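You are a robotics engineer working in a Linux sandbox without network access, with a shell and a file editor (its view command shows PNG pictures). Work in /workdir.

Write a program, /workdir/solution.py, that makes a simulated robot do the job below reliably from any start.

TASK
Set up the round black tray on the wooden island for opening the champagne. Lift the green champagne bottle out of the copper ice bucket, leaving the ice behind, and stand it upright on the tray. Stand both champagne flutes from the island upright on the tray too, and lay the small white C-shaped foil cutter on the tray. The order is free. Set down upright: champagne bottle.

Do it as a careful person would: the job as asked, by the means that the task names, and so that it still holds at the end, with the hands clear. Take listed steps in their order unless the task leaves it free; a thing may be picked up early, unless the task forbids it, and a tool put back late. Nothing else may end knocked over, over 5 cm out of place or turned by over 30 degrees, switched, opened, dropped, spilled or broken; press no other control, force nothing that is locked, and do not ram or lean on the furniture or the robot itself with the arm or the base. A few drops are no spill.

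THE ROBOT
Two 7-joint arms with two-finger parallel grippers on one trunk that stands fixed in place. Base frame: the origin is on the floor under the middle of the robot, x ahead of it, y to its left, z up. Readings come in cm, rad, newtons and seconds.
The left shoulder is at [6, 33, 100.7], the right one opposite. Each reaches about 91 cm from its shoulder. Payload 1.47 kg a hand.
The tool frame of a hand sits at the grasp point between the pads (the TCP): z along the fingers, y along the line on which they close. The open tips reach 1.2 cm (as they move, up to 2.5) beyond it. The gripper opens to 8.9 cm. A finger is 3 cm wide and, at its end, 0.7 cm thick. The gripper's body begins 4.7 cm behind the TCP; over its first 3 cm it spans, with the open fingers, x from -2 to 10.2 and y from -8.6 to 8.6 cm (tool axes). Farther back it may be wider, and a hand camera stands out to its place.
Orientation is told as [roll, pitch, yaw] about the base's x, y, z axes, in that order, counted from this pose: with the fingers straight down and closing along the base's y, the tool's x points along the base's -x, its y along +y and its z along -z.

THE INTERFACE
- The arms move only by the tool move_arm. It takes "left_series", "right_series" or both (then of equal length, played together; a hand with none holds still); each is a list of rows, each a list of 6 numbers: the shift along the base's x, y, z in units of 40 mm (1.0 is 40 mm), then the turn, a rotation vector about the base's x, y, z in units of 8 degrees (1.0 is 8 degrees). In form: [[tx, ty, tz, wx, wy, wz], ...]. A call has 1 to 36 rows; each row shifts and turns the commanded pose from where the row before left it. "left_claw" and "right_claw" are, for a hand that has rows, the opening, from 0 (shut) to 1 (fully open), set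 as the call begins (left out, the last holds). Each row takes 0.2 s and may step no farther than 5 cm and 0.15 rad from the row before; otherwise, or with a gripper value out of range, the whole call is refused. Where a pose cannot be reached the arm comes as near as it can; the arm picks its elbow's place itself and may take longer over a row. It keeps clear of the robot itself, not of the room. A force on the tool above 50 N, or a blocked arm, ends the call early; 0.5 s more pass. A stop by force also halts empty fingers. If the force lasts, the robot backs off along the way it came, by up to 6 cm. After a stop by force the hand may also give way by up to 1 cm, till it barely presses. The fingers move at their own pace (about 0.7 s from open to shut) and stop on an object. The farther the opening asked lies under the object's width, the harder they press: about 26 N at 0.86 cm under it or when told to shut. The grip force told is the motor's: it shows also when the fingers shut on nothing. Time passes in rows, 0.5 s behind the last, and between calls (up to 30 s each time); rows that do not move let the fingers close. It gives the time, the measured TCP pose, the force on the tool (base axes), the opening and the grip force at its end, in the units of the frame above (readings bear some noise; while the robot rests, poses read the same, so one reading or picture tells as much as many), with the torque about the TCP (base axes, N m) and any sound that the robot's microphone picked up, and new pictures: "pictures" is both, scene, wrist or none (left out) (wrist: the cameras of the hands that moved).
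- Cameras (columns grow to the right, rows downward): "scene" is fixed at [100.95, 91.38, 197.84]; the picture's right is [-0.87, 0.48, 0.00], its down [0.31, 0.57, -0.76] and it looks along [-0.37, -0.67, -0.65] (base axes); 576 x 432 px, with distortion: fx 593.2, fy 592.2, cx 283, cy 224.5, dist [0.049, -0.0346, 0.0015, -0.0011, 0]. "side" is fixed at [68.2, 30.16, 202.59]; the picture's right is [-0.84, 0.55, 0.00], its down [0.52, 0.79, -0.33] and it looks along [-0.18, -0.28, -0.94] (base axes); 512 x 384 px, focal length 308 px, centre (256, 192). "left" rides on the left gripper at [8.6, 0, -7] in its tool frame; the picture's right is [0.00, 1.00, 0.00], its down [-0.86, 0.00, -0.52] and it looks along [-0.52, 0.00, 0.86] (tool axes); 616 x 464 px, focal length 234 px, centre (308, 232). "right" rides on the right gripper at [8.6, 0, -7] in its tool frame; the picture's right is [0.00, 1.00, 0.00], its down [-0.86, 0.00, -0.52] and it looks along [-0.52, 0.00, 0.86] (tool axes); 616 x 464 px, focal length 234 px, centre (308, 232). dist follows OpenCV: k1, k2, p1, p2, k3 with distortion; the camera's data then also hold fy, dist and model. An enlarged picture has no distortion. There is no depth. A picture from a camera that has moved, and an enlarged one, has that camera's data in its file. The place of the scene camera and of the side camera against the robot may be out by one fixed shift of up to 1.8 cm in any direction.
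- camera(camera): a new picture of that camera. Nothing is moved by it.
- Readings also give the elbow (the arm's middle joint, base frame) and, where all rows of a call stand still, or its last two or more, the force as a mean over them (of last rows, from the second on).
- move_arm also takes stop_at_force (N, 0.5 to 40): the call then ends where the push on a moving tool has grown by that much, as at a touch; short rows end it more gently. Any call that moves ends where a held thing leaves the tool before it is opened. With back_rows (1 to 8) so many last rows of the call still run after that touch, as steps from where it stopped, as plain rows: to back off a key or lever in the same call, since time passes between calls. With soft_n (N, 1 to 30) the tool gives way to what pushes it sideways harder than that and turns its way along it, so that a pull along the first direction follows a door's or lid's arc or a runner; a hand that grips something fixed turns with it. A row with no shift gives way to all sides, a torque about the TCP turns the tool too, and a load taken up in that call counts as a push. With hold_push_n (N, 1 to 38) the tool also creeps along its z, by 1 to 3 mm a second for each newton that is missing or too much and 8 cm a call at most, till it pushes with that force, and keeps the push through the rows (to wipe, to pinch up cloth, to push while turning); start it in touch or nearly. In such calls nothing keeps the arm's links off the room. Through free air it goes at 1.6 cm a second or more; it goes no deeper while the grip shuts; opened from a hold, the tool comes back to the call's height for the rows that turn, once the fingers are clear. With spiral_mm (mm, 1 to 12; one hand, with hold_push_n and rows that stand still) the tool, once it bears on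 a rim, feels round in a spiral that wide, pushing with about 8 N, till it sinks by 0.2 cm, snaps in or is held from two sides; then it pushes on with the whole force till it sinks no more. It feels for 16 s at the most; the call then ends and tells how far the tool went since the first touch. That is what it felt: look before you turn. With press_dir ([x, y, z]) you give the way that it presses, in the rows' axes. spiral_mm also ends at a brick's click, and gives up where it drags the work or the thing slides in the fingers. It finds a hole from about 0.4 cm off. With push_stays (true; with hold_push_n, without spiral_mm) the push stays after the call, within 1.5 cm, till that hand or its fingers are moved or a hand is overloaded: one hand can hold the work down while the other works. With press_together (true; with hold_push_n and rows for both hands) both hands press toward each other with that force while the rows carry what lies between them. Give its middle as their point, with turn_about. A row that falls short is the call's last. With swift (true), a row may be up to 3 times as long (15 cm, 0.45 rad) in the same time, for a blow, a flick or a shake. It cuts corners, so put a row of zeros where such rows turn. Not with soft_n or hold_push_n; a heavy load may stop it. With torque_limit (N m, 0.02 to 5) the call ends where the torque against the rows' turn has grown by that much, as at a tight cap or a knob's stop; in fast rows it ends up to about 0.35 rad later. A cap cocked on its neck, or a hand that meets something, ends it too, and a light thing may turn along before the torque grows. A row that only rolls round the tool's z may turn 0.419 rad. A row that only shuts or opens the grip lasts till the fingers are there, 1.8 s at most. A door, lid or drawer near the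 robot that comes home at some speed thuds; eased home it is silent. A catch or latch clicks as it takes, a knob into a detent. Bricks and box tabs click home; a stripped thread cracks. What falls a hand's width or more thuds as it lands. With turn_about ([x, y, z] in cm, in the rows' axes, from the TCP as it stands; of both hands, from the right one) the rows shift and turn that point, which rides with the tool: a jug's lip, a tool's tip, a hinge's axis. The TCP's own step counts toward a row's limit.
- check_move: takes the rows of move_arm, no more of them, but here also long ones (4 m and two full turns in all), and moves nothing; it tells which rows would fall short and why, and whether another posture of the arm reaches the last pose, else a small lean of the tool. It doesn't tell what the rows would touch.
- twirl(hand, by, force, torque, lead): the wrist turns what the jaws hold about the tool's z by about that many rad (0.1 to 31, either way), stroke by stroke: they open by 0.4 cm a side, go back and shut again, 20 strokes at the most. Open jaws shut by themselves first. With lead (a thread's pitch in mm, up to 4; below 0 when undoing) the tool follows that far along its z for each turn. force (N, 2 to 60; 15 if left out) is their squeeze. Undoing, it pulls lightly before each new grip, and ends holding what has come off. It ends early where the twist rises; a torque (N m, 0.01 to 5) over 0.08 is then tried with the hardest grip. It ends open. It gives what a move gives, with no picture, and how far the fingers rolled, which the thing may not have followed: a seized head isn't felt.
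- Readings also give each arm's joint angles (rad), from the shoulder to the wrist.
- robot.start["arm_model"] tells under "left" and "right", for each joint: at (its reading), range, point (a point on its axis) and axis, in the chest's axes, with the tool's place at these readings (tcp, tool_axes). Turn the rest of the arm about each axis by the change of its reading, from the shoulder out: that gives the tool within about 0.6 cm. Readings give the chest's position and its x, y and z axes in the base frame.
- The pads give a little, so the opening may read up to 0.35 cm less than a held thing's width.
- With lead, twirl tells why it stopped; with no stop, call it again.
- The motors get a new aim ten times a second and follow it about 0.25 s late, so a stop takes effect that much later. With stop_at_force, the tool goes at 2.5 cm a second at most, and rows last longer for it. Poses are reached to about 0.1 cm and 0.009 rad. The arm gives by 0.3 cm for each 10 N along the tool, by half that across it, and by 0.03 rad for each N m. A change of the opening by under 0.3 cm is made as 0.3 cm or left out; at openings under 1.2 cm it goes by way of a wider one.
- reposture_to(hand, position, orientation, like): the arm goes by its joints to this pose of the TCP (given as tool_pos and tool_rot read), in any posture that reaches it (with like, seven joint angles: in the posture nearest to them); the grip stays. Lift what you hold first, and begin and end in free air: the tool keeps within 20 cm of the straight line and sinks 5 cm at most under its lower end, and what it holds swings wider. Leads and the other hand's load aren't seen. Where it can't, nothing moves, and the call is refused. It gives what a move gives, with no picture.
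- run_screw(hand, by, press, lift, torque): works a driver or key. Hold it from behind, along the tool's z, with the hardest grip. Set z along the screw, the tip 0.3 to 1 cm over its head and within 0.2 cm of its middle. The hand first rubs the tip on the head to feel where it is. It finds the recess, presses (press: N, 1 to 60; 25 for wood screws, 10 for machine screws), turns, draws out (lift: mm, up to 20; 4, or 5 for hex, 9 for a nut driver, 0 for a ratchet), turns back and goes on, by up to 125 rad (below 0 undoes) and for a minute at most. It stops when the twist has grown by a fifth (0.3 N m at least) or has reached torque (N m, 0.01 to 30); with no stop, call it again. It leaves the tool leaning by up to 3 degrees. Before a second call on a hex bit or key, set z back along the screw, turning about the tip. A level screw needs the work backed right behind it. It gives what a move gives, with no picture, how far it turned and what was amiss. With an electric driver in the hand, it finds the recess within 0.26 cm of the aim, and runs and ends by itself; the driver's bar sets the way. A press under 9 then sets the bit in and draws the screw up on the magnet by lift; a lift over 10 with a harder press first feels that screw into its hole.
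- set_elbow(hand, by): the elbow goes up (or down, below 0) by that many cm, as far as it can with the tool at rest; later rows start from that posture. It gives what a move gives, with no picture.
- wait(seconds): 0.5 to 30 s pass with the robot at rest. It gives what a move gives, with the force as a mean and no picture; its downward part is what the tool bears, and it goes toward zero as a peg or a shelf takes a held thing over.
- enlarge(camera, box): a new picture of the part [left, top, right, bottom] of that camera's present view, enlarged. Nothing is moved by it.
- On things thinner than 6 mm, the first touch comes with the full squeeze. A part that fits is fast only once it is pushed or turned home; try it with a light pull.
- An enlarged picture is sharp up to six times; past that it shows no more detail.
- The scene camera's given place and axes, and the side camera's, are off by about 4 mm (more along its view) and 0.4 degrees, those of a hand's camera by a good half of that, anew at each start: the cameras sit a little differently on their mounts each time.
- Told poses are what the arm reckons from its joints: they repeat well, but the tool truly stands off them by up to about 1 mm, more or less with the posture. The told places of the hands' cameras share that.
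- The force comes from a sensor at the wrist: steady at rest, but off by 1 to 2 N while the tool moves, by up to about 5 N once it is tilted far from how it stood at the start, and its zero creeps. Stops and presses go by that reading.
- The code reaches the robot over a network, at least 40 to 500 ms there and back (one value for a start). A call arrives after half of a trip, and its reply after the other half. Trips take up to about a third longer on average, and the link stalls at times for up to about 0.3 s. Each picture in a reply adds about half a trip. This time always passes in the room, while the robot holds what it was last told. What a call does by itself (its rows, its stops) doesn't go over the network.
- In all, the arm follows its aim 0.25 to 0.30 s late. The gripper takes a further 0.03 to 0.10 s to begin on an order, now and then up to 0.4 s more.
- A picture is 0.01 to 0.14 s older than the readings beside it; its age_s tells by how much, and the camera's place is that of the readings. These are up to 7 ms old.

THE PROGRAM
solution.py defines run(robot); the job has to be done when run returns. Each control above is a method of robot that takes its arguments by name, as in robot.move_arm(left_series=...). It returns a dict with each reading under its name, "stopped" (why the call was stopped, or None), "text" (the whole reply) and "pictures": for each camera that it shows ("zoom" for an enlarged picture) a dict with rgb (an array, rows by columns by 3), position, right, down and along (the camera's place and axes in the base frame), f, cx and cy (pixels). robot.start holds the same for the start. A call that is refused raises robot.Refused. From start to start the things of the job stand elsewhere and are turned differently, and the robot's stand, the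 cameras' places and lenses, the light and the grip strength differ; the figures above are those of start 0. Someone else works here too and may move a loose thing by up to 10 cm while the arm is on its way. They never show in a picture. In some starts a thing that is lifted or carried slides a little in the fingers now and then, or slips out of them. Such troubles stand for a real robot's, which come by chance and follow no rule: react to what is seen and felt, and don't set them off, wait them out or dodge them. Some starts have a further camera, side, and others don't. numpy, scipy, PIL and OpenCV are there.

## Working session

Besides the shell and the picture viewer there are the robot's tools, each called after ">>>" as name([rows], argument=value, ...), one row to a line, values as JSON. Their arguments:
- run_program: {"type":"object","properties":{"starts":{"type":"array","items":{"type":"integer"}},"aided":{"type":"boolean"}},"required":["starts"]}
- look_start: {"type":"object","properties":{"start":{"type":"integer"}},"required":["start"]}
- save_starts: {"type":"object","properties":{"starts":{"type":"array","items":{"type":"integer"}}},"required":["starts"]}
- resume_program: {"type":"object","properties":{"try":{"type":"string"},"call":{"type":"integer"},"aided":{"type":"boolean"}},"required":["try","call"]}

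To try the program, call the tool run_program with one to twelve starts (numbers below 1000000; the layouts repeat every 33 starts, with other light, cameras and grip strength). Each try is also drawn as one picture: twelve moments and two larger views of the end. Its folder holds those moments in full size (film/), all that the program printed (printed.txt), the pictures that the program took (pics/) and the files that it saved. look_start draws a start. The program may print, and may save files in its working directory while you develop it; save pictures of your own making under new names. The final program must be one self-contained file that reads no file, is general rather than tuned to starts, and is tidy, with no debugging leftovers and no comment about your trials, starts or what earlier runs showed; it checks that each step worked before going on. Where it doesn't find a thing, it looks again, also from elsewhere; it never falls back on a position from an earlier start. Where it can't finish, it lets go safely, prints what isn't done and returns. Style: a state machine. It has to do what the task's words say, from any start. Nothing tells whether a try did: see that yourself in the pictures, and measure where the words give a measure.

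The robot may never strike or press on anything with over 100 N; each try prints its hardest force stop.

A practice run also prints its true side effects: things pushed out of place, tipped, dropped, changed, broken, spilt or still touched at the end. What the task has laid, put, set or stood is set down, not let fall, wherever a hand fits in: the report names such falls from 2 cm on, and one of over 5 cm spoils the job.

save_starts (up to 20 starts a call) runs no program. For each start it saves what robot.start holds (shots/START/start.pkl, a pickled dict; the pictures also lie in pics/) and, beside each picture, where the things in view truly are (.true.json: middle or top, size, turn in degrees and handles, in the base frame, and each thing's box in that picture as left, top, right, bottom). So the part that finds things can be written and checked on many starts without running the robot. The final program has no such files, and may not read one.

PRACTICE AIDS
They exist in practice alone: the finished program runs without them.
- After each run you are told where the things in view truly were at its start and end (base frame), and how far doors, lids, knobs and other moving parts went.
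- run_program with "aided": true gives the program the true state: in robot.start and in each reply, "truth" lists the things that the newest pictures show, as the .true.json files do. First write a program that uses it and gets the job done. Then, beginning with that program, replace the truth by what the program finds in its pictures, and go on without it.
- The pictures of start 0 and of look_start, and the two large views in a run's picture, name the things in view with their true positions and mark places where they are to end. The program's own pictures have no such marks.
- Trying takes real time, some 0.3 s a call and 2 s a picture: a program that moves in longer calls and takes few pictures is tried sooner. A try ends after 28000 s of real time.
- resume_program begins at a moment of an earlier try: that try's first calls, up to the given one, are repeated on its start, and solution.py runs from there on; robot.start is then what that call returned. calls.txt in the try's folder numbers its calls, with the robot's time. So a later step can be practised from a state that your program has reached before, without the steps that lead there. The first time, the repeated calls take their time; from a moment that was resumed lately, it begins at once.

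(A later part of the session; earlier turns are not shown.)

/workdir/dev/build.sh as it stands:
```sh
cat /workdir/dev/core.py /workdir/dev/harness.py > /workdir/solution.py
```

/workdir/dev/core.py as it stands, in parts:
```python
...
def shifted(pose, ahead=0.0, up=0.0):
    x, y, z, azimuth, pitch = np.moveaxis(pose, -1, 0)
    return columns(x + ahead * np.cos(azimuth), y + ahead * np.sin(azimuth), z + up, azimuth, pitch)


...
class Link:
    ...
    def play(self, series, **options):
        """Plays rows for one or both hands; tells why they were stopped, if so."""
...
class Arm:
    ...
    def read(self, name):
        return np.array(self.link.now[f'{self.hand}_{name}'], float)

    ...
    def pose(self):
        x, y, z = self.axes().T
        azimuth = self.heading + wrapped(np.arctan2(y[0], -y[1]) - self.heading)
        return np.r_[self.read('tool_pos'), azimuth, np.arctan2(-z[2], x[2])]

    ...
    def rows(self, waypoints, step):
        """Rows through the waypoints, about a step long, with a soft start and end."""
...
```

```bash
cd /workdir; J=/tmp/bash_jobs.1000/aa0a2edfce76; cat $J/stdout $J/stderr; ls $J; ps aux | grep fake.py | head -3; cat dev/fake.py
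```

```text
python3.13: No module named pyflakes
30/4 sp 15 miss  0.0 put_br J3  1.6 put_br J5  1.6 lift r lim 0.3 room  0.4 put_bl load50.0 shelf  6.3 surver span 63.9 rows 2380 rep 1 [] UNDONE
31/4 sp 10 miss 13.1 approl J3  1.5 releal J5  1.4 put_bl lim 0.7 room -0.6 lift l load50.0 shelf 15.5 surver span 64.8 rows 2394 rep 2 ['approach', 'approach', 'approach'] UNDONE
32/4 sp 12 miss  0.0 releal J3  1.6 releal J5  2.3 choosr lim 0.2 room  0.4 put_bl load50.0 shelf  6.6 surver span 59.6 rows 2491 rep 2 [] UNDONE
        miss J3 J5 lim room load shelf span troubles rep spacing
median [ 0.02  1.21  1.33  0.66  1.79 50.   11.97 62.05  0.    0.   14.68]
min [ 0.02  0.35  0.24  0.02 -5.05 50.    3.9  58.37  0.    0.    9.61]
max [17.71  2.93  2.99  0.89  1.8  50.   28.08 64.8   3.    2.   30.57]
with troubles 4 of 33 repostures 15.0

real	10m2.580s
user	17m10.075s
sys	1m5.856s
pid
rc
stderr
stdout
waiter
agent     6128  0.0  0.0   4320  2620 ?        S    22:58   0:00 grep fake.py
"""kinematic stand-in for the robot, to test planning offline: python3 dev/fake.py core.py first last [jitter]"""
import warnings; warnings.simplefilter("ignore")
import sys,pickle,json,glob,importlib.util,time,io,contextlib,numpy as np
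sys.path.insert(0,'/workdir/dev')
import kin
from kin import Rot
np.set_printoptions(precision=2,suppress=True,linewidth=200)
def module(path):
    sp=importlib.util.spec_from_file_location('m',path); m=importlib.util.module_from_spec(sp); sys.modules['m']=m; sp.loader.exec_module(m); return m
def layout(S):
    T={}
    for f in glob.glob(f'/workdir/shots/{S}/pics/*.true.json'):
        for t in json.load(open(f))['things']: T[(t['name'],tuple(t['centre']))]=t
    g=lambda n:[np.r_[t['centre'][:2],t['foot_top_z'][0],np.radians(t['yaw'])*(n=='foil cutter')] for k,t in T.items() if k[0]==n]
    return g('round tray')[0],g('champagne bottle')+g('champagne flute')+g('foil cutter')
class Fake:
    class Refused(Exception): pass
    def __init__(s,S):
        s.start=dict(pickle.load(open(f'/workdir/shots/{S}/start.pkl','rb'))); s.now=dict(s.start)
        s.K={h:kin.Arm(s.start,h) for h in('left','right')}; s.q={h:s.K[h].at.copy() for h in s.K}; s.rec=[]; s.tag=''; s.job=None; s.rep=0
    def read(s):
        for h in s.K:
            P,R,_,pt=s.K[h].fk(s.q[h]); s.now[h+'_tool_pos']=P; s.now[h+'_tool_rot']=kin.R2rpy(R); s.now[h+'_joint angles']=s.q[h].copy(); s.now[h+'_elbow']=pt[3]
        return dict(s.now,stopped=None)
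    def move_arm(s,**a):
        for h,K in s.K.items():
            if h+'_claw' in a: s.now[h+'_finger_gap']=8.9*a[h+'_claw']
            if h+'_series' not in a: continue
            q=s.q[h]; p,R,_,_=K.fk(q)
            for r in np.array(a[h+'_series']):
                assert np.linalg.norm(r[:3])*4<=5 and np.radians(np.linalg.norm(r[3:])*8)<=0.15,r
                if not r.any(): continue
                for half in range(2):
                    p=p+2*r[:3]; R=Rot.from_rotvec(np.radians(4*r[3:])).as_matrix()@R
                    for it in range(10):
                        P,Q,ax,pt=K.fk(q); e=np.r_[(p-P)/50,Rot.from_matrix(R@Q.T).as_rotvec()]
                        if np.abs(e).max()<3e-4: break
                        J=np.vstack([np.cross(ax,P-pt).T/50,ax.T]); dq=J.T@np.linalg.solve(J@J.T+(1e-4+0.05*e@e*(it>2))*np.eye(6),e)
                        q=np.clip(q+dq*min(1,0.2/np.abs(dq).max()),K.rng[:,0],K.rng[:,1]); q[3]=max(q[3],0.5)
                s.record(h,q,np.linalg.norm(e)*50)
            s.q[h]=q
        return s.read()
    def record(s,h,q,miss):
        K=s.K[h]; P,Q,ax,pt=K.fk(q); j=s.job; m=sys.modules['m']; gap=s.now[h+'_finger_gap']
        pairs=[(gap/2+.3,.5,1.7),(gap/2+1.3,-3,2),(gap/2+2.7,-6.2,1.8),(2.5,-7.7,3.2),(1.5,-12,4.3)]
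        H=np.array([(0,sd*y,z,r) for y,z,r in pairs for sd in(-1,1)]+[(-4.5,0,-10.8,3),(8.4,0,-7.5,2.8),(0,0,-17,4.5),(0,0,-21.5,4.5),(0,0,-26,4.8)])
        C=np.vstack([P+H[:,:3]@Q.T]+[pt[5]+k*(pt[3]-pt[5])+a*ax[3 if k>.6 else 5] for k in(0,.2,.45,.7,1) for a in(-4,4)]); rad=np.r_[H[:,3],np.full(10,5.)]
        working=j.thing if j.arm.hand==h and s.tag in('close_in','grasp','lift','carry','set_down','put_back','release') else None
        posts=[(*t.place[:2],r,t.place[2]+z) for t in j.known(working) for r,z in t.kind.posts]+[(*s.bucket[:2],12.5,110.5)]
        room=m.clearance(C,rad,posts)
        load=50
        if j.holding and j.arm.hand==h and j.thing.kind.posts and s.tag=='carry':
            d=np.arange(0,j.grip[2]-3,3.5); load=m.clearance(P-j.grip[0]*Q[:,2]-d[:,None]*[0,0,1],np.full(len(d),j.thing.kind.foot),posts)
        E=np.array([pt[3]+a*ax[3] for a in(-9,0,9)]); shelf=min(np.hypot(max(0,e[0]-(s.tray[0]-72)),max(0,e[1]-(s.tray[1]-62))) for e in E)-6 if h=='right' else 50
        s.rec.append((s.tag,h,miss,abs(q[2]),abs(q[4]),np.minimum(q-K.rng[:,0],K.rng[:,1]-q)[[0,1,2,4,5,6]].min(),room,load,shelf,np.linalg.norm(pt[5]-pt[1]),q.copy(),P))
    def reposture_to(s,hand,position,orientation,like):
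        K=s.K[hand]; q,_,_=K.ik(np.array(position),kin.rpy2R(orientation),like); s.rep+=1; t0=s.tag; s.tag='reposture'
        for t in np.linspace(0,1,20): s.record(hand,s.q[hand]+t*(q-s.q[hand]),0)
        s.q[hand]=q; s.tag=t0; return s.read()
def trial(m,S,seed=None,slides=0.0,verbose=False):
    rb=Fake(S); tray,places=layout(S); rnd=np.random.default_rng(S+1000*(seed or 0))
    if seed:
        for p in places[1:]:
            for _ in range(50):
                c=p[:2]+rnd.uniform(0,10)*m.direction(rnd.uniform(0,7))
                if np.hypot(*(c-tray[:2]))>22.5 and all(o is p or np.hypot(*(c-o[:2]))>9 for o in places) and np.hypot(*(c-[6,33]))<90: p[:2]=c; break
        places[3][3]=rnd.uniform(-3,3)
    rb.tray,rb.bucket=tray,places[0].copy()
    class J(m.Job):
        def identify(s,views):
            if s.tray.place is None:
                s.note(s.tray,tray.copy())
                for t,p in zip(s.things,places): s.note(t,p.copy())
            return True
        def track(s,v): return False
        def measure(s,v): return True
        def measure_held_flute(s,v): return True
        def gripped(s): return True
        def hangs_well(s,v):
            s.thing.place=m.held_place(s.arm.pose(),s.grip); return not(s.thing.kind is m.FLUTE and rnd.random()<slides)
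        def take_weight_off(s): pass
    m.Arm.view=lambda s:None
    def feel(s,up,force,step=0.3):
        d={-5.0:-3.0,-6.0:-3.0,2.8:1.2}.get(up,up+2.0); s.link.play({s.hand:s.rows([m.shifted(s.pose(),up=d)],1.0)}); return True
    m.Arm.feel=feel
    job=rb.job=J(rb); state=job.unfold; troubles=[]; t0=time.process_time(); n=0
    with contextlib.redirect_stdout(io.StringIO()) as out:
        while state and n<300:
            rb.tag=state.__name__; n+=1
            if job.holding: rb.now[job.arm.hand+'_finger_gap']={'bottle':3.4,'flute':5.6}.get(job.thing.kind.name,1.3)
            try: state=state()
            except m.Stuck as e: troubles.append(rb.tag); state=job.recover(state,e)
    R=[r for r in rb.rec if r[0]!='unfold']; A=np.array([r[2:10] for r in R]); late=np.array([i>150 for i in range(len(R))])
    w=lambda i,f:(lambda k:f'{A[k,i]:5.1f} {R[k][0][:5]:5}{R[k][1][0]}')(f(A[:,i]))
    sp=[t.place for t in job.things]; gapf=min(m.apart(a,b) for i,a in enumerate(sp) for b in sp[:i])
    line=f'{S:2}/{seed} sp{gapf:3.0f} miss{w(0,np.argmax)} J3{w(1,np.argmax)} J5{w(2,np.argmax)} lim{A[late,3].min():4.1f} room{w(4,np.argmin)} load{A[:,5].min():4.1f} shelf{w(6,np.argmin)} span{A[:,7].max():5.1f} rows {len(R)} rep {rb.rep} {troubles[:3]} {"" if "set up" in out.getvalue() else "UNDONE"}'
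    if verbose:
        for r in R[::verbose]: print(r[0],r[1][0],r[11],r[10],'miss %.1f room %.1f span %.1f'%(r[2],r[6],r[9]))
    return line,[A[:,0].max(),A[:,1].max(),A[:,2].max(),A[late,3].min(),A[:,4].min(),A[:,5].min(),A[:,6].min(),A[:,7].max(),len(troubles),rb.rep,gapf],job
def one(a):
    m=module(a[0]); return trial(m,*a[1:])[:2]
if __name__=='__main__':
    from multiprocessing import Pool
    path=sys.argv[1]; seeds=eval(sys.argv[2]); slides=float(sys.argv[3]); quiet=len(sys.argv)>4
    with Pool(2) as P: res=P.map(one,[(path,S,sd,slides) for sd in seeds for S in range(33)])
    for l,v in res:
        if not quiet or v[0]>0.7 or v[4]<1.5 or v[5]<0.5 or v[6]<2 or v[8] or v[3]<0.15: print(l)
    V=np.array([v for l,v in res]); print('        miss J3 J5 lim room load shelf span troubles rep spacing'); print('median',np.median(V,0)); print('min',V.min(0)); print('max',V.max(0)); print('with troubles',(V[:,8]>0).sum(),'of',len(V),'repostures',V[:,9].sum())
```

```bash
cd /workdir; python3 - <<'EOF'
p='dev/fake.py'; s=open(p).read()
a="        d={-5.0:-3.0,-6.0:-3.0,2.8:1.2}.get(up,up+2.0); s.link.play({s.hand:s.rows([m.shifted(s.pose(),up=d)],1.0)}); return True"
assert a in s
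s=s.replace(a,"        d=up if up>0 else {-5.0:-3.0,-6.0:-3.0}.get(up,up+2.0); s.link.play({s.hand:s.rows([m.shifted(s.pose(),up=d)],1.0)}); return up<0")
open(p,'w').write(s)
EOF
export OMP_NUM_THREADS=1 OPENBLAS_NUM_THREADS=1; time python3 dev/fake.py dev/core.py '[4]' 0.1 q | tail -12; sh dev/build.sh; wc -l solution.py
```

```text
10/4 sp 12 miss  0.1 choosr J3  1.3 set_dr J5  2.0 choosr lim 0.0 room  2.8 approl load 5.5 shelf 12.9 surver span 62.2 rows 721 rep 1 [] 
26/4 sp 12 miss  0.0 approl J3  1.3 set_dr J5  2.1 choosr lim 0.1 room  2.8 closer load 5.6 shelf  7.7 surver span 61.1 rows 669 rep 2 [] 
        miss J3 J5 lim room load shelf span troubles rep spacing
median [ 0.02  1.48  0.8   0.7   2.8   5.5  12.12 61.3   0.    0.   12.38]
min [ 0.02  0.68  0.42  0.    1.88  1.3   3.9  58.36  0.    0.    7.78]
max [ 0.07  1.88  2.32  0.83  2.8   5.59 28.08 64.51  0.    2.   12.39]
with troubles 0 of 33 repostures 7.0
1065 solution.py
real	2m44.688s
user	4m45.233s
sys	0m12.348s
```

>>> run_program(starts=[21,100,101,102,103,104,105,106,107,108,109,110], aided=false)

```text
start 21: the program ran to its end; ended at 294 s after 210 calls; force stops 0; side effects: none; picture: runs/028_start21/film.png
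truly, at the start (base frame, cm): champagne bottle middle [62.1, -39.0, 112.0], turned 90.0 degrees; round tray middle [74.0, 0.0, 89.2], turned 90.0 degrees; foil cutter middle [53.4, 23.5, 88.6], turned -80.0 degrees; champagne flute middle [60.8, 34.7, 102.3], turned 102.0 degrees; champagne flute middle [73.4, 36.3, 102.3], turned 45.0 degrees; right bucket ring handle middle [63.0, -27.2, 103.3], turned to 0.1 degrees (shut 0.0, open 150.0); foil hood middle [62.6, -38.9, 127.3], turned 90.0 degrees; ice cube middle [61.0, -32.8, 94.8], turned -169.0 degrees; ice cube middle [56.0, -39.1, 93.6], turned 99.0 degrees; copper ice bucket middle [62.2, -39.3, 99.3], turned 86.0 degrees
truly, at the end (base frame, cm): champagne bottle middle [72.1, -9.9, 103.4], turned 129.0 degrees; round tray middle [74.0, 0.0, 89.2], turned 90.0 degrees; foil cutter middle [63.1, 2.4, 89.0], turned 45.0 degrees; champagne flute middle [83.2, 0.1, 102.7], turned 63.0 degrees; champagne flute middle [76.0, 10.2, 102.7], turned 24.0 degrees; right bucket ring handle middle [63.0, -27.2, 103.3], turned to 0.1 degrees (shut 0.0, open 150.0); foil hood middle [72.4, -9.5, 118.7], turned 129.0 degrees
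truly, parts that move: right bucket ring handle turns from 0 (shut) to 150 (open) degrees: 0.1 at the start, 0.1 to 0.1 on the way, 0.1 at the end; left bucket ring handle turns from 0 (shut) to 150 (open) degrees: -0.1 at the start, -0.1 to -0.1 on the way, -0.1 at the end; foil cutter jaw turns from 0 (shut) to 22 (open) degrees: -0 at the start, -0 to -0 on the way, -0 at the end; right island drawer slides from 0 (shut) to 330 (open) mm: 0 at the start, 0 to 0 on the way, 0 at the end
['Trouble in lift: stopped in row 1 (left hand): the held thing left the tool; the commanded pose is now the measured one', 'The tray is set up.'] cutter close_in->choose; cutter close_in->survey; recover cutter lift->put_back; cutter put_back

start 100: the program ran to its end; ended at 249 s after 182 calls; force stops 0; side effects: none; picture: runs/028_start100/film.png
truly, at the start (base frame, cm): champagne bottle middle [57.1, -39.0, 112.0], turned 90.0 degrees; round tray middle [69.0, 0.0, 89.2], turned 90.0 degrees; foil cutter middle [54.5, 24.0, 88.6], turned -65.0 degrees; champagne flute middle [54.7, 41.0, 102.3], turned 3.0 degrees; champagne flute middle [87.6, 37.7, 102.3], turned 33.0 degrees; right bucket ring handle middle [58.0, -27.2, 103.3], turned to 0.1 degrees (shut 0.0, open 150.0); foil hood middle [57.6, -38.9, 127.3], turned 90.0 degrees; ice cube middle [52.9, -35.1, 94.8], turned -169.0 degrees; foil cutter jaw middle [51.6, 23.1, 88.6], turned to -0.0 degrees (shut 0.0, open 22.0); ice cube middle [56.0, -32.8, 94.8], turned -169.0 degrees; copper ice bucket middle [57.2, -39.3, 99.3], turned 86.0 degrees; ice cube middle [51.0, -39.1, 93.6], turned 99.0 degrees; ice cube middle [60.4, -33.7, 94.4], turned 155.0 degrees; ice cube middle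 [52.1, -42.7, 94.8], turned -170.0 degrees; ice cube middle [55.5, -41.8, 94.8], turned -170.0 degrees
truly, at the end (base frame, cm): champagne bottle middle [66.7, -9.9, 103.4], turned 89.0 degrees; round tray middle [69.0, 0.0, 89.2], turned 90.0 degrees; foil cutter middle [60.3, 2.7, 89.0], turned -99.0 degrees; champagne flute middle [78.1, -1.2, 102.7], turned -49.0 degrees; champagne flute middle [71.5, 8.9, 102.7], turned 18.0 degrees; foil hood middle [67.1, -9.8, 118.7], turned 89.0 degrees; right bucket ring handle middle [58.0, -27.2, 103.3], turned to 0.1 degrees (shut 0.0, open 150.0); left bucket ring handle middle [56.3, -51.5, 103.3], turned to -0.1 degrees (shut 0.0, open 150.0)
truly, parts that move: right bucket ring handle turns from 0 (shut) to 150 (open) degrees: 0.1 at the start, 0.1 to 0.1 on the way, 0.1 at the end; foil cutter jaw turns from 0 (shut) to 22 (open) degrees: -0 at the start, -0 to -0 on the way, -0 at the end; left bucket ring handle turns from 0 (shut) to 150 (open) degrees: -0.1 at the start, -0.1 to -0.1 on the way, -0.1 at the end; right island drawer slides from 0 (shut) to 330 (open) mm: 0 at the start, 0 to 0 on the way, 0 at the end
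['The tray is set up.'] flute put_back

start 101: the program ran to its end; ended at 227 s after 166 calls; force stops 0; side effects: none; picture: runs/028_start101/film.png
truly, at the start (base frame, cm): champagne bottle middle [57.1, -39.0, 112.0], turned 90.0 degrees; round tray middle [69.0, 0.0, 89.2], turned 90.0 degrees; foil cutter middle [47.3, 23.5, 88.6], turned 134.0 degrees; champagne flute middle [76.5, 33.9, 102.3], turned 105.0 degrees; champagne flute middle [64.7, 41.0, 102.3], turned -59.0 degrees; right bucket ring handle middle [58.1, -27.2, 103.3], turned to 0.1 degrees (shut 0.0, open 150.0); foil hood middle [57.6, -38.9, 127.3], turned 90.0 degrees
truly, at the end (base frame, cm): champagne bottle middle [66.7, -9.2, 103.4], turned 84.0 degrees; round tray middle [69.0, 0.0, 89.2], turned 90.0 degrees; foil cutter middle [60.4, 2.3, 89.0], turned -122.0 degrees; champagne flute middle [71.1, 10.1, 102.7], turned 84.0 degrees; champagne flute middle [78.0, 0.2, 102.7], turned -113.0 degrees; right bucket ring handle middle [58.1, -27.2, 103.3], turned to 0.1 degrees (shut 0.0, open 150.0); foil hood middle [67.2, -9.1, 118.7], turned 84.0 degrees; left bucket ring handle middle [56.4, -51.4, 103.3], turned to -0.1 degrees (shut 0.0, open 150.0)
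truly, parts that move: right bucket ring handle turns from 0 (shut) to 150 (open) degrees: 0.1 at the start, 0.1 to 0.1 on the way, 0.1 at the end; left bucket ring handle turns from 0 (shut) to 150 (open) degrees: -0.1 at the start, -0.1 to -0.1 on the way, -0.1 at the end; foil cutter jaw turns from 0 (shut) to 22 (open) degrees: -0 at the start, -0 to -0 on the way, -0 at the end; right island drawer slides from 0 (shut) to 330 (open) mm: 0 at the start, 0 to 0 on the way, 0 at the end
['The tray is set up.'] moved@cutter close_in; cutter close_in->choose

start 102: the program ran to its end; ended at 297 s after 201 calls; force stops 0; side effects: none; picture: runs/028_start102/film.png
truly, at the start (base frame, cm): champagne bottle middle [57.1, -44.0, 112.0], turned 90.0 degrees; round tray middle [69.0, -5.0, 89.2], turned 90.0 degrees; foil cutter middle [60.8, 31.2, 88.6], turned -84.0 degrees; champagne flute middle [59.2, 21.2, 102.3], turned -85.0 degrees; champagne flute middle [76.0, 25.8, 102.3], turned -118.0 degrees; right bucket ring handle middle [58.1, -32.2, 103.3], turned to 0.1 degrees (shut 0.0, open 150.0); foil hood middle [57.6, -43.9, 127.3], turned 90.0 degrees; ice cube middle [52.9, -40.1, 94.8], turned -168.0 degrees; ice cube middle [56.1, -37.8, 94.8], turned -168.0 degrees; copper ice bucket middle [57.2, -44.3, 99.3], turned 86.0 degrees
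truly, at the end (base frame, cm): champagne bottle middle [67.1, -6.5, 103.4], turned 167.0 degrees; round tray middle [69.0, -5.0, 89.2], turned 90.0 degrees; foil cutter middle [61.9, 0.4, 89.0], turned -168.0 degrees; champagne flute middle [76.7, 1.4, 102.7], turned -140.0 degrees; champagne flute middle [68.8, 5.0, 102.7], turned -153.0 degrees; right bucket ring handle middle [58.1, -32.2, 103.3], turned to 0.1 degrees (shut 0.0, open 150.0); foil hood middle [67.1, -6.0, 118.7], turned 167.0 degrees
truly, parts that move: right bucket ring handle turns from 0 (shut) to 150 (open) degrees: 0.1 at the start, 0.1 to 0.1 on the way, 0.1 at the end; left bucket ring handle turns from 0 (shut) to 150 (open) degrees: -0.1 at the start, -0.1 to -0.1 on the way, -0.1 at the end; right island drawer slides from 0 (shut) to 330 (open) mm: 0 at the start, 0 to 0 on the way, 0 at the end; foil cutter jaw turns from 0 (shut) to 22 (open) degrees: -0 at the start, -0 to -0 on the way, -0 at the end
['The tray is set up.'] cutter grasp->release; moved@cutter release; unwound left

start 103: the program ran to its end; ended at 207 s after 152 calls; force stops 0; side effects: none; picture: runs/028_start103/film.png
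truly, at the start (base frame, cm): champagne bottle middle [57.1, -39.0, 112.0], turned 90.0 degrees; round tray middle [69.0, 0.0, 89.2], turned 90.0 degrees; foil cutter middle [47.2, 5.8, 88.6], turned -1.0 degrees; champagne flute middle [52.8, 34.5, 102.3], turned -99.0 degrees; champagne flute middle [67.4, 23.9, 102.3], turned 101.0 degrees; foil hood middle [57.6, -38.9, 127.3], turned 90.0 degrees; foil cutter jaw middle [46.8, 2.8, 88.6], turned to -0.0 degrees (shut 0.0, open 22.0); right bucket ring handle middle [58.0, -27.2, 103.3], turned to 0.1 degrees (shut 0.0, open 150.0)
truly, at the end (base frame, cm): champagne bottle middle [67.2, -9.7, 103.4], turned 83.0 degrees; round tray middle [69.0, 0.0, 89.2], turned 90.0 degrees; foil cutter middle [58.9, 3.2, 89.0], turned -7.0 degrees; champagne flute middle [71.7, 9.6, 102.7], turned -138.0 degrees; champagne flute middle [77.2, 1.8, 102.7], turned 69.0 degrees; right bucket ring handle middle [58.0, -27.2, 103.3], turned to 0.1 degrees (shut 0.0, open 150.0); foil hood middle [67.7, -9.7, 118.7], turned 83.0 degrees
truly, parts that move: foil cutter jaw turns from 0 (shut) to 22 (open) degrees: -0 at the start, -0 to -0 on the way, -0 at the end; right bucket ring handle turns from 0 (shut) to 150 (open) degrees: 0.1 at the start, 0.1 to 0.1 on the way, 0.1 at the end; left bucket ring handle turns from 0 (shut) to 150 (open) degrees: -0.1 at the start, -0.1 to -0.1 on the way, -0.1 at the end; right island drawer slides from 0 (shut) to 330 (open) mm: 0 at the start, 0 to 0 on the way, 0 at the end
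['The tray is set up.']

start 104: the program ran to its end; ended at 245 s after 176 calls; force stops 0; side effects: none; picture: runs/028_start104/film.png
truly, at the start (base frame, cm): champagne bottle middle [57.1, -44.0, 112.0], turned 90.0 degrees; round tray middle [69.0, -5.0, 89.2], turned 90.0 degrees; foil cutter middle [49.8, 9.3, 88.6], turned 90.0 degrees; champagne flute middle [51.2, 35.0, 102.3], turned -89.0 degrees; champagne flute middle [66.7, 33.9, 102.3], turned -133.0 degrees; right bucket ring handle middle [58.0, -32.2, 103.3], turned to 0.1 degrees (shut 0.0, open 150.0); foil hood middle [57.6, -43.9, 127.3], turned 90.0 degrees; foil cutter jaw middle [52.8, 8.9, 88.6], turned to -0.0 degrees (shut 0.0, open 22.0); ice cube middle [56.0, -37.8, 94.8], turned -169.0 degrees; ice cube middle [52.9, -40.1, 94.8], turned -169.0 degrees
truly, at the end (base frame, cm): champagne bottle middle [66.6, -14.4, 103.4], turned 88.0 degrees; round tray middle [69.0, -5.0, 89.2], turned 90.0 degrees; foil cutter middle [58.8, -1.5, 89.0], turned 12.0 degrees; champagne flute middle [79.7, -5.1, 102.7], turned -119.0 degrees; champagne flute middle [72.0, 4.4, 102.7], turned -165.0 degrees; foil hood middle [67.1, -14.3, 118.7], turned 88.0 degrees; right bucket ring handle middle [58.0, -32.2, 103.3], turned to 0.1 degrees (shut 0.0, open 150.0)
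truly, parts that move: right bucket ring handle turns from 0 (shut) to 150 (open) degrees: 0.1 at the start, 0.1 to 0.1 on the way, 0.1 at the end; foil cutter jaw turns from 0 (shut) to 22 (open) degrees: -0 at the start, -0 to -0 on the way, -0 at the end; left bucket ring handle turns from 0 (shut) to 150 (open) degrees: -0.1 at the start, -0.1 to -0.1 on the way, -0.1 at the end; right island drawer slides from 0 (shut) to 330 (open) mm: 0 at the start, 0 to 0 on the way, 0 at the end
['The tray is set up.'] cutter close_in->choose; moved@cutter approach

start 105: the program ran to its end; ended at 358 s after 209 calls; force stops 0; side effects: none; picture: runs/028_start105/film.png
truly, at the start (base frame, cm): champagne bottle middle [57.1, -39.0, 112.0], turned 90.0 degrees; round tray middle [69.0, 0.0, 89.2], turned 90.0 degrees; foil cutter middle [51.4, 36.9, 88.6], turned -1.0 degrees; champagne flute middle [63.6, 39.1, 102.3], turned -15.0 degrees; champagne flute middle [78.1, 30.9, 102.3], turned -138.0 degrees; right bucket ring handle middle [58.1, -27.2, 103.3], turned to 0.1 degrees (shut 0.0, open 150.0); foil hood middle [57.6, -38.9, 127.3], turned 90.0 degrees; copper ice bucket middle [57.2, -39.3, 99.3], turned 86.0 degrees
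truly, at the end (base frame, cm): champagne bottle middle [66.1, -9.4, 103.4], turned 76.0 degrees; round tray middle [69.0, 0.0, 89.2], turned 90.0 degrees; foil cutter middle [58.3, 3.4, 89.0], turned -8.0 degrees; champagne flute middle [78.1, -0.4, 102.7], turned -57.0 degrees; champagne flute middle [71.0, 9.6, 102.7], turned -156.0 degrees; foil hood middle [66.6, -9.4, 118.7], turned 76.0 degrees; right bucket ring handle middle [58.1, -27.2, 103.3], turned to 0.1 degrees (shut 0.0, open 150.0); left bucket ring handle middle [56.4, -51.4, 103.3], turned to -0.1 degrees (shut 0.0, open 150.0)
truly, parts that move: right bucket ring handle turns from 0 (shut) to 150 (open) degrees: 0.1 at the start, 0.1 to 0.1 on the way, 0.1 at the end; left bucket ring handle turns from 0 (shut) to 150 (open) degrees: -0.1 at the start, -0.1 to -0.1 on the way, -0.1 at the end; foil cutter jaw turns from 0 (shut) to 22 (open) degrees: -0 at the start, -0 to -0 on the way, -0 at the end; right island drawer slides from 0 (shut) to 330 (open) mm: 0 at the start, 0 to 0 on the way, 0 at the end
['The tray is set up.'] flute put_back; flute put_back; cutter grasp->release; moved@cutter release

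start 106: the program ran to its end; ended at 259 s after 163 calls; force stops 0; side effects: none; picture: runs/028_start106/film.png
truly, at the start (base frame, cm): champagne bottle middle [52.1, -39.0, 112.0], turned 90.0 degrees; round tray middle [64.0, 0.0, 89.2], turned 90.0 degrees; foil cutter middle [42.9, 29.6, 88.6], turned -84.0 degrees; champagne flute middle [57.4, 25.8, 102.3], turned 113.0 degrees; champagne flute middle [77.2, 31.5, 102.3], turned 141.0 degrees; right bucket ring handle middle [53.0, -27.2, 103.3], turned to 0.1 degrees (shut 0.0, open 150.0); foil hood middle [52.6, -38.9, 127.3], turned 90.0 degrees; ice cube middle [51.0, -32.8, 94.8], turned -169.0 degrees; ice cube middle [47.9, -35.1, 94.8], turned -169.0 degrees; copper ice bucket middle [52.2, -39.3, 99.3], turned 86.0 degrees; ice cube middle [46.0, -39.1, 93.6], turned 99.0 degrees; foil cutter jaw middle [39.9, 29.7, 88.5], turned to -0.0 degrees (shut 0.0, open 22.0); ice cube middle [47.1, -42.7, 94.8], turned -170.0 degrees; left bucket ring handle middle [51.3, -51.5, 103.3], turned to -0.1 degrees (shut 0.0, open 150.0); ice cube middle [47.2, -43.2, 90.5], turned 129.0 degrees
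truly, at the end (base frame, cm): champagne bottle middle [61.7, -9.1, 103.4], turned 100.0 degrees; round tray middle [64.0, 0.0, 89.2], turned 90.0 degrees; foil cutter middle [54.0, 4.0, 89.0], turned -8.0 degrees; champagne flute middle [73.1, 0.0, 102.7], turned 60.0 degrees; champagne flute middle [66.3, 10.1, 102.7], turned 122.0 degrees; foil hood middle [62.2, -8.9, 118.7], turned 100.0 degrees; right bucket ring handle middle [53.0, -27.2, 103.3], turned to 0.1 degrees (shut 0.0, open 150.0); left bucket ring handle middle [51.3, -51.5, 103.3], turned to -0.1 degrees (shut 0.0, open 150.0); copper ice bucket middle [52.2, -39.3, 99.3], turned 86.0 degrees; ice cube middle [47.8, -35.1, 94.8], turned -168.0 degrees
truly, parts that move: right bucket ring handle turns from 0 (shut) to 150 (open) degrees: 0.1 at the start, 0.1 to 0.1 on the way, 0.1 at the end; foil cutter jaw turns from 0 (shut) to 22 (open) degrees: -0 at the start, -0 to -0 on the way, -0 at the end; left bucket ring handle turns from 0 (shut) to 150 (open) degrees: -0.1 at the start, -0.1 to -0.1 on the way, -0.1 at the end; right island drawer slides from 0 (shut) to 330 (open) mm: 0 at the start, 0 to 0 on the way, 0 at the end
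['The tray is set up.'] unwound right

start 107: the program ran to its end; ended at 256 s after 180 calls; force stops 0; side effects: none; picture: runs/028_start107/film.png
truly, at the start (base frame, cm): champagne bottle middle [62.1, -39.0, 112.0], turned 90.0 degrees; round tray middle [74.0, 0.0, 89.2], turned 90.0 degrees; foil cutter middle [52.6, 24.7, 88.6], turned -15.0 degrees; champagne flute middle [60.9, 40.8, 102.3], turned 80.0 degrees; champagne flute middle [83.9, 27.7, 102.3], turned 31.0 degrees; right bucket ring handle middle [63.0, -27.2, 103.3], turned to 0.1 degrees (shut 0.0, open 150.0); foil hood middle [62.6, -38.9, 127.3], turned 90.0 degrees; foil cutter jaw middle [51.4, 22.0, 88.6], turned to -0.0 degrees (shut 0.0, open 22.0); ice cube middle [57.9, -35.1, 94.8], turned -169.0 degrees; ice cube middle [61.0, -32.8, 94.8], turned -169.0 degrees; ice cube middle [56.0, -39.1, 93.6], turned 99.0 degrees; copper ice bucket middle [62.2, -39.3, 99.3], turned 86.0 degrees
truly, at the end (base frame, cm): champagne bottle middle [72.3, -9.7, 103.4], turned 110.0 degrees; round tray middle [74.0, 0.0, 89.2], turned 90.0 degrees; foil cutter middle [63.2, 2.3, 89.0], turned 43.0 degrees; champagne flute middle [82.4, 2.0, 102.7], turned 33.0 degrees; champagne flute middle [76.2, 9.8, 102.7], turned 8.0 degrees; right bucket ring handle middle [63.0, -27.2, 103.3], turned to 0.1 degrees (shut 0.0, open 150.0); foil hood middle [72.7, -9.5, 118.7], turned 110.0 degrees
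truly, parts that move: right bucket ring handle turns from 0 (shut) to 150 (open) degrees: 0.1 at the start, 0.1 to 0.1 on the way, 0.1 at the end; foil cutter jaw turns from 0 (shut) to 22 (open) degrees: -0 at the start, -0 to -0 on the way, -0 at the end; left bucket ring handle turns from 0 (shut) to 150 (open) degrees: -0.1 at the start, -0.1 to -0.1 on the way, -0.1 at the end; right island drawer slides from 0 (shut) to 330 (open) mm: 0 at the start, 0 to 0 on the way, 0 at the end
['The tray is set up.'] moved@cutter close_in; cutter close_in->choose

start 108: the program ran to its end; ended at 259 s after 166 calls; force stops 0; side effects: none; picture: runs/028_start108/film.png
truly, at the start (base frame, cm): champagne bottle middle [57.1, -44.0, 112.0], turned 90.0 degrees; round tray middle [69.0, -5.0, 89.2], turned 90.0 degrees; foil cutter middle [62.1, 27.8, 88.6], turned -53.0 degrees; champagne flute middle [51.2, 22.8, 102.3], turned -61.0 degrees; champagne flute middle [73.4, 33.5, 102.3], turned 50.0 degrees; right bucket ring handle middle [58.0, -32.2, 103.3], turned to 0.1 degrees (shut 0.0, open 150.0); foil hood middle [57.6, -43.9, 127.3], turned 90.0 degrees; ice cube middle [56.0, -37.8, 94.8], turned -169.0 degrees; ice cube middle [52.9, -40.1, 94.8], turned -169.0 degrees; copper ice bucket middle [57.2, -44.3, 99.3], turned 86.0 degrees; ice cube middle [60.4, -38.7, 94.4], turned 155.0 degrees
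truly, at the end (base frame, cm): champagne bottle middle [66.9, -14.3, 103.4], turned 96.0 degrees; round tray middle [69.0, -5.0, 89.2], turned 90.0 degrees; foil cutter middle [61.3, -2.1, 89.0], turned -98.0 degrees; champagne flute middle [78.7, -6.0, 102.7], turned -102.0 degrees; champagne flute middle [72.1, 4.3, 102.7], turned 26.0 degrees; foil hood middle [67.4, -14.1, 118.7], turned 96.0 degrees; right bucket ring handle middle [58.0, -32.2, 103.3], turned to 0.1 degrees (shut 0.0, open 150.0)
truly, parts that move: right bucket ring handle turns from 0 (shut) to 150 (open) degrees: 0.1 at the start, 0.1 to 0.1 on the way, 0.1 at the end; left bucket ring handle turns from 0 (shut) to 150 (open) degrees: -0.1 at the start, -0.1 to -0.1 on the way, -0.1 at the end; foil cutter jaw turns from 0 (shut) to 22 (open) degrees: -0 at the start, -0 to -0 on the way, -0 at the end; right island drawer slides from 0 (shut) to 330 (open) mm: 0 at the start, 0 to 0 on the way, 0 at the end
['The tray is set up.']

start 109: the program ran to its end; ended at 234 s after 163 calls; force stops 0; side effects: none; picture: runs/028_start109/film.png
truly, at the start (base frame, cm): champagne bottle middle [52.1, -44.0, 112.0], turned 90.0 degrees; round tray middle [64.0, -5.0, 89.2], turned 90.0 degrees; foil cutter middle [56.4, 21.7, 88.6], turned 137.0 degrees; champagne flute middle [57.3, 31.7, 102.3], turned -129.0 degrees; champagne flute middle [89.8, 16.4, 102.3], turned -109.0 degrees; foil hood middle [52.6, -43.9, 127.3], turned 90.0 degrees; right bucket ring handle middle [53.1, -32.2, 103.3], turned to 0.1 degrees (shut 0.0, open 150.0)
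truly, at the end (base frame, cm): champagne bottle middle [60.9, -14.3, 103.4], turned 98.0 degrees; round tray middle [64.0, -5.0, 89.2], turned 90.0 degrees; foil cutter middle [54.7, -3.4, 89.0], turned 166.0 degrees; champagne flute middle [73.3, -6.4, 102.7], turned 168.0 degrees; champagne flute middle [67.5, 4.3, 102.7], turned -114.0 degrees; foil hood middle [61.3, -14.1, 118.7], turned 98.0 degrees; right bucket ring handle middle [53.1, -32.2, 103.3], turned to 0.1 degrees (shut 0.0, open 150.0); copper ice bucket middle [52.2, -44.3, 99.3], turned 86.0 degrees
truly, parts that move: right bucket ring handle turns from 0 (shut) to 150 (open) degrees: 0.1 at the start, 0.1 to 0.1 on the way, 0.1 at the end; left bucket ring handle turns from 0 (shut) to 150 (open) degrees: -0.1 at the start, -0.1 to -0.1 on the way, -0.1 at the end; foil cutter jaw turns from 0 (shut) to 22 (open) degrees: -0 at the start, -0 to -0 on the way, -0 at the end
['The tray is set up.'] unwound right

start 110: the program ran to its end; ended at 231 s after 164 calls; force stops 0; side effects: none; picture: runs/028_start110/film.png
truly, at the start (base frame, cm): champagne bottle middle [37.1, -59.0, 112.0], turned 90.0 degrees; round tray middle [49.0, -20.0, 89.2], turned 90.0 degrees; foil cutter middle [33.9, 2.3, 88.6], turned -102.0 degrees; champagne flute middle [31.6, 16.9, 102.3], turned -99.0 degrees; champagne flute middle [70.5, 15.2, 102.3], turned -36.0 degrees; foil cutter jaw middle [31.1, 3.4, 88.6], turned to -0.0 degrees (shut 0.0, open 22.0); foil hood middle [37.6, -58.9, 127.3], turned 90.0 degrees; right bucket ring handle middle [38.1, -47.2, 103.3], turned to 0.1 degrees (shut 0.0, open 150.0)
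truly, at the end (base frame, cm): champagne bottle middle [43.3, -27.7, 103.4], turned 88.0 degrees; round tray middle [49.0, -20.0, 89.2], turned 90.0 degrees; foil cutter middle [40.6, -12.9, 89.0], turned -23.0 degrees; champagne flute middle [57.2, -23.8, 102.7], turned -168.0 degrees; champagne flute middle [54.8, -11.9, 102.7], turned -63.0 degrees; foil hood middle [43.7, -27.6, 118.7], turned 88.0 degrees; right bucket ring handle middle [38.1, -47.2, 103.3], turned to 0.1 degrees (shut 0.0, open 150.0)
truly, parts that move: foil cutter jaw turns from 0 (shut) to 22 (open) degrees: -0 at the start, -0 to -0 on the way, -0 at the end; right bucket ring handle turns from 0 (shut) to 150 (open) degrees: 0.1 at the start, 0.1 to 0.1 on the way, 0.1 at the end
['The tray is set up.']
```

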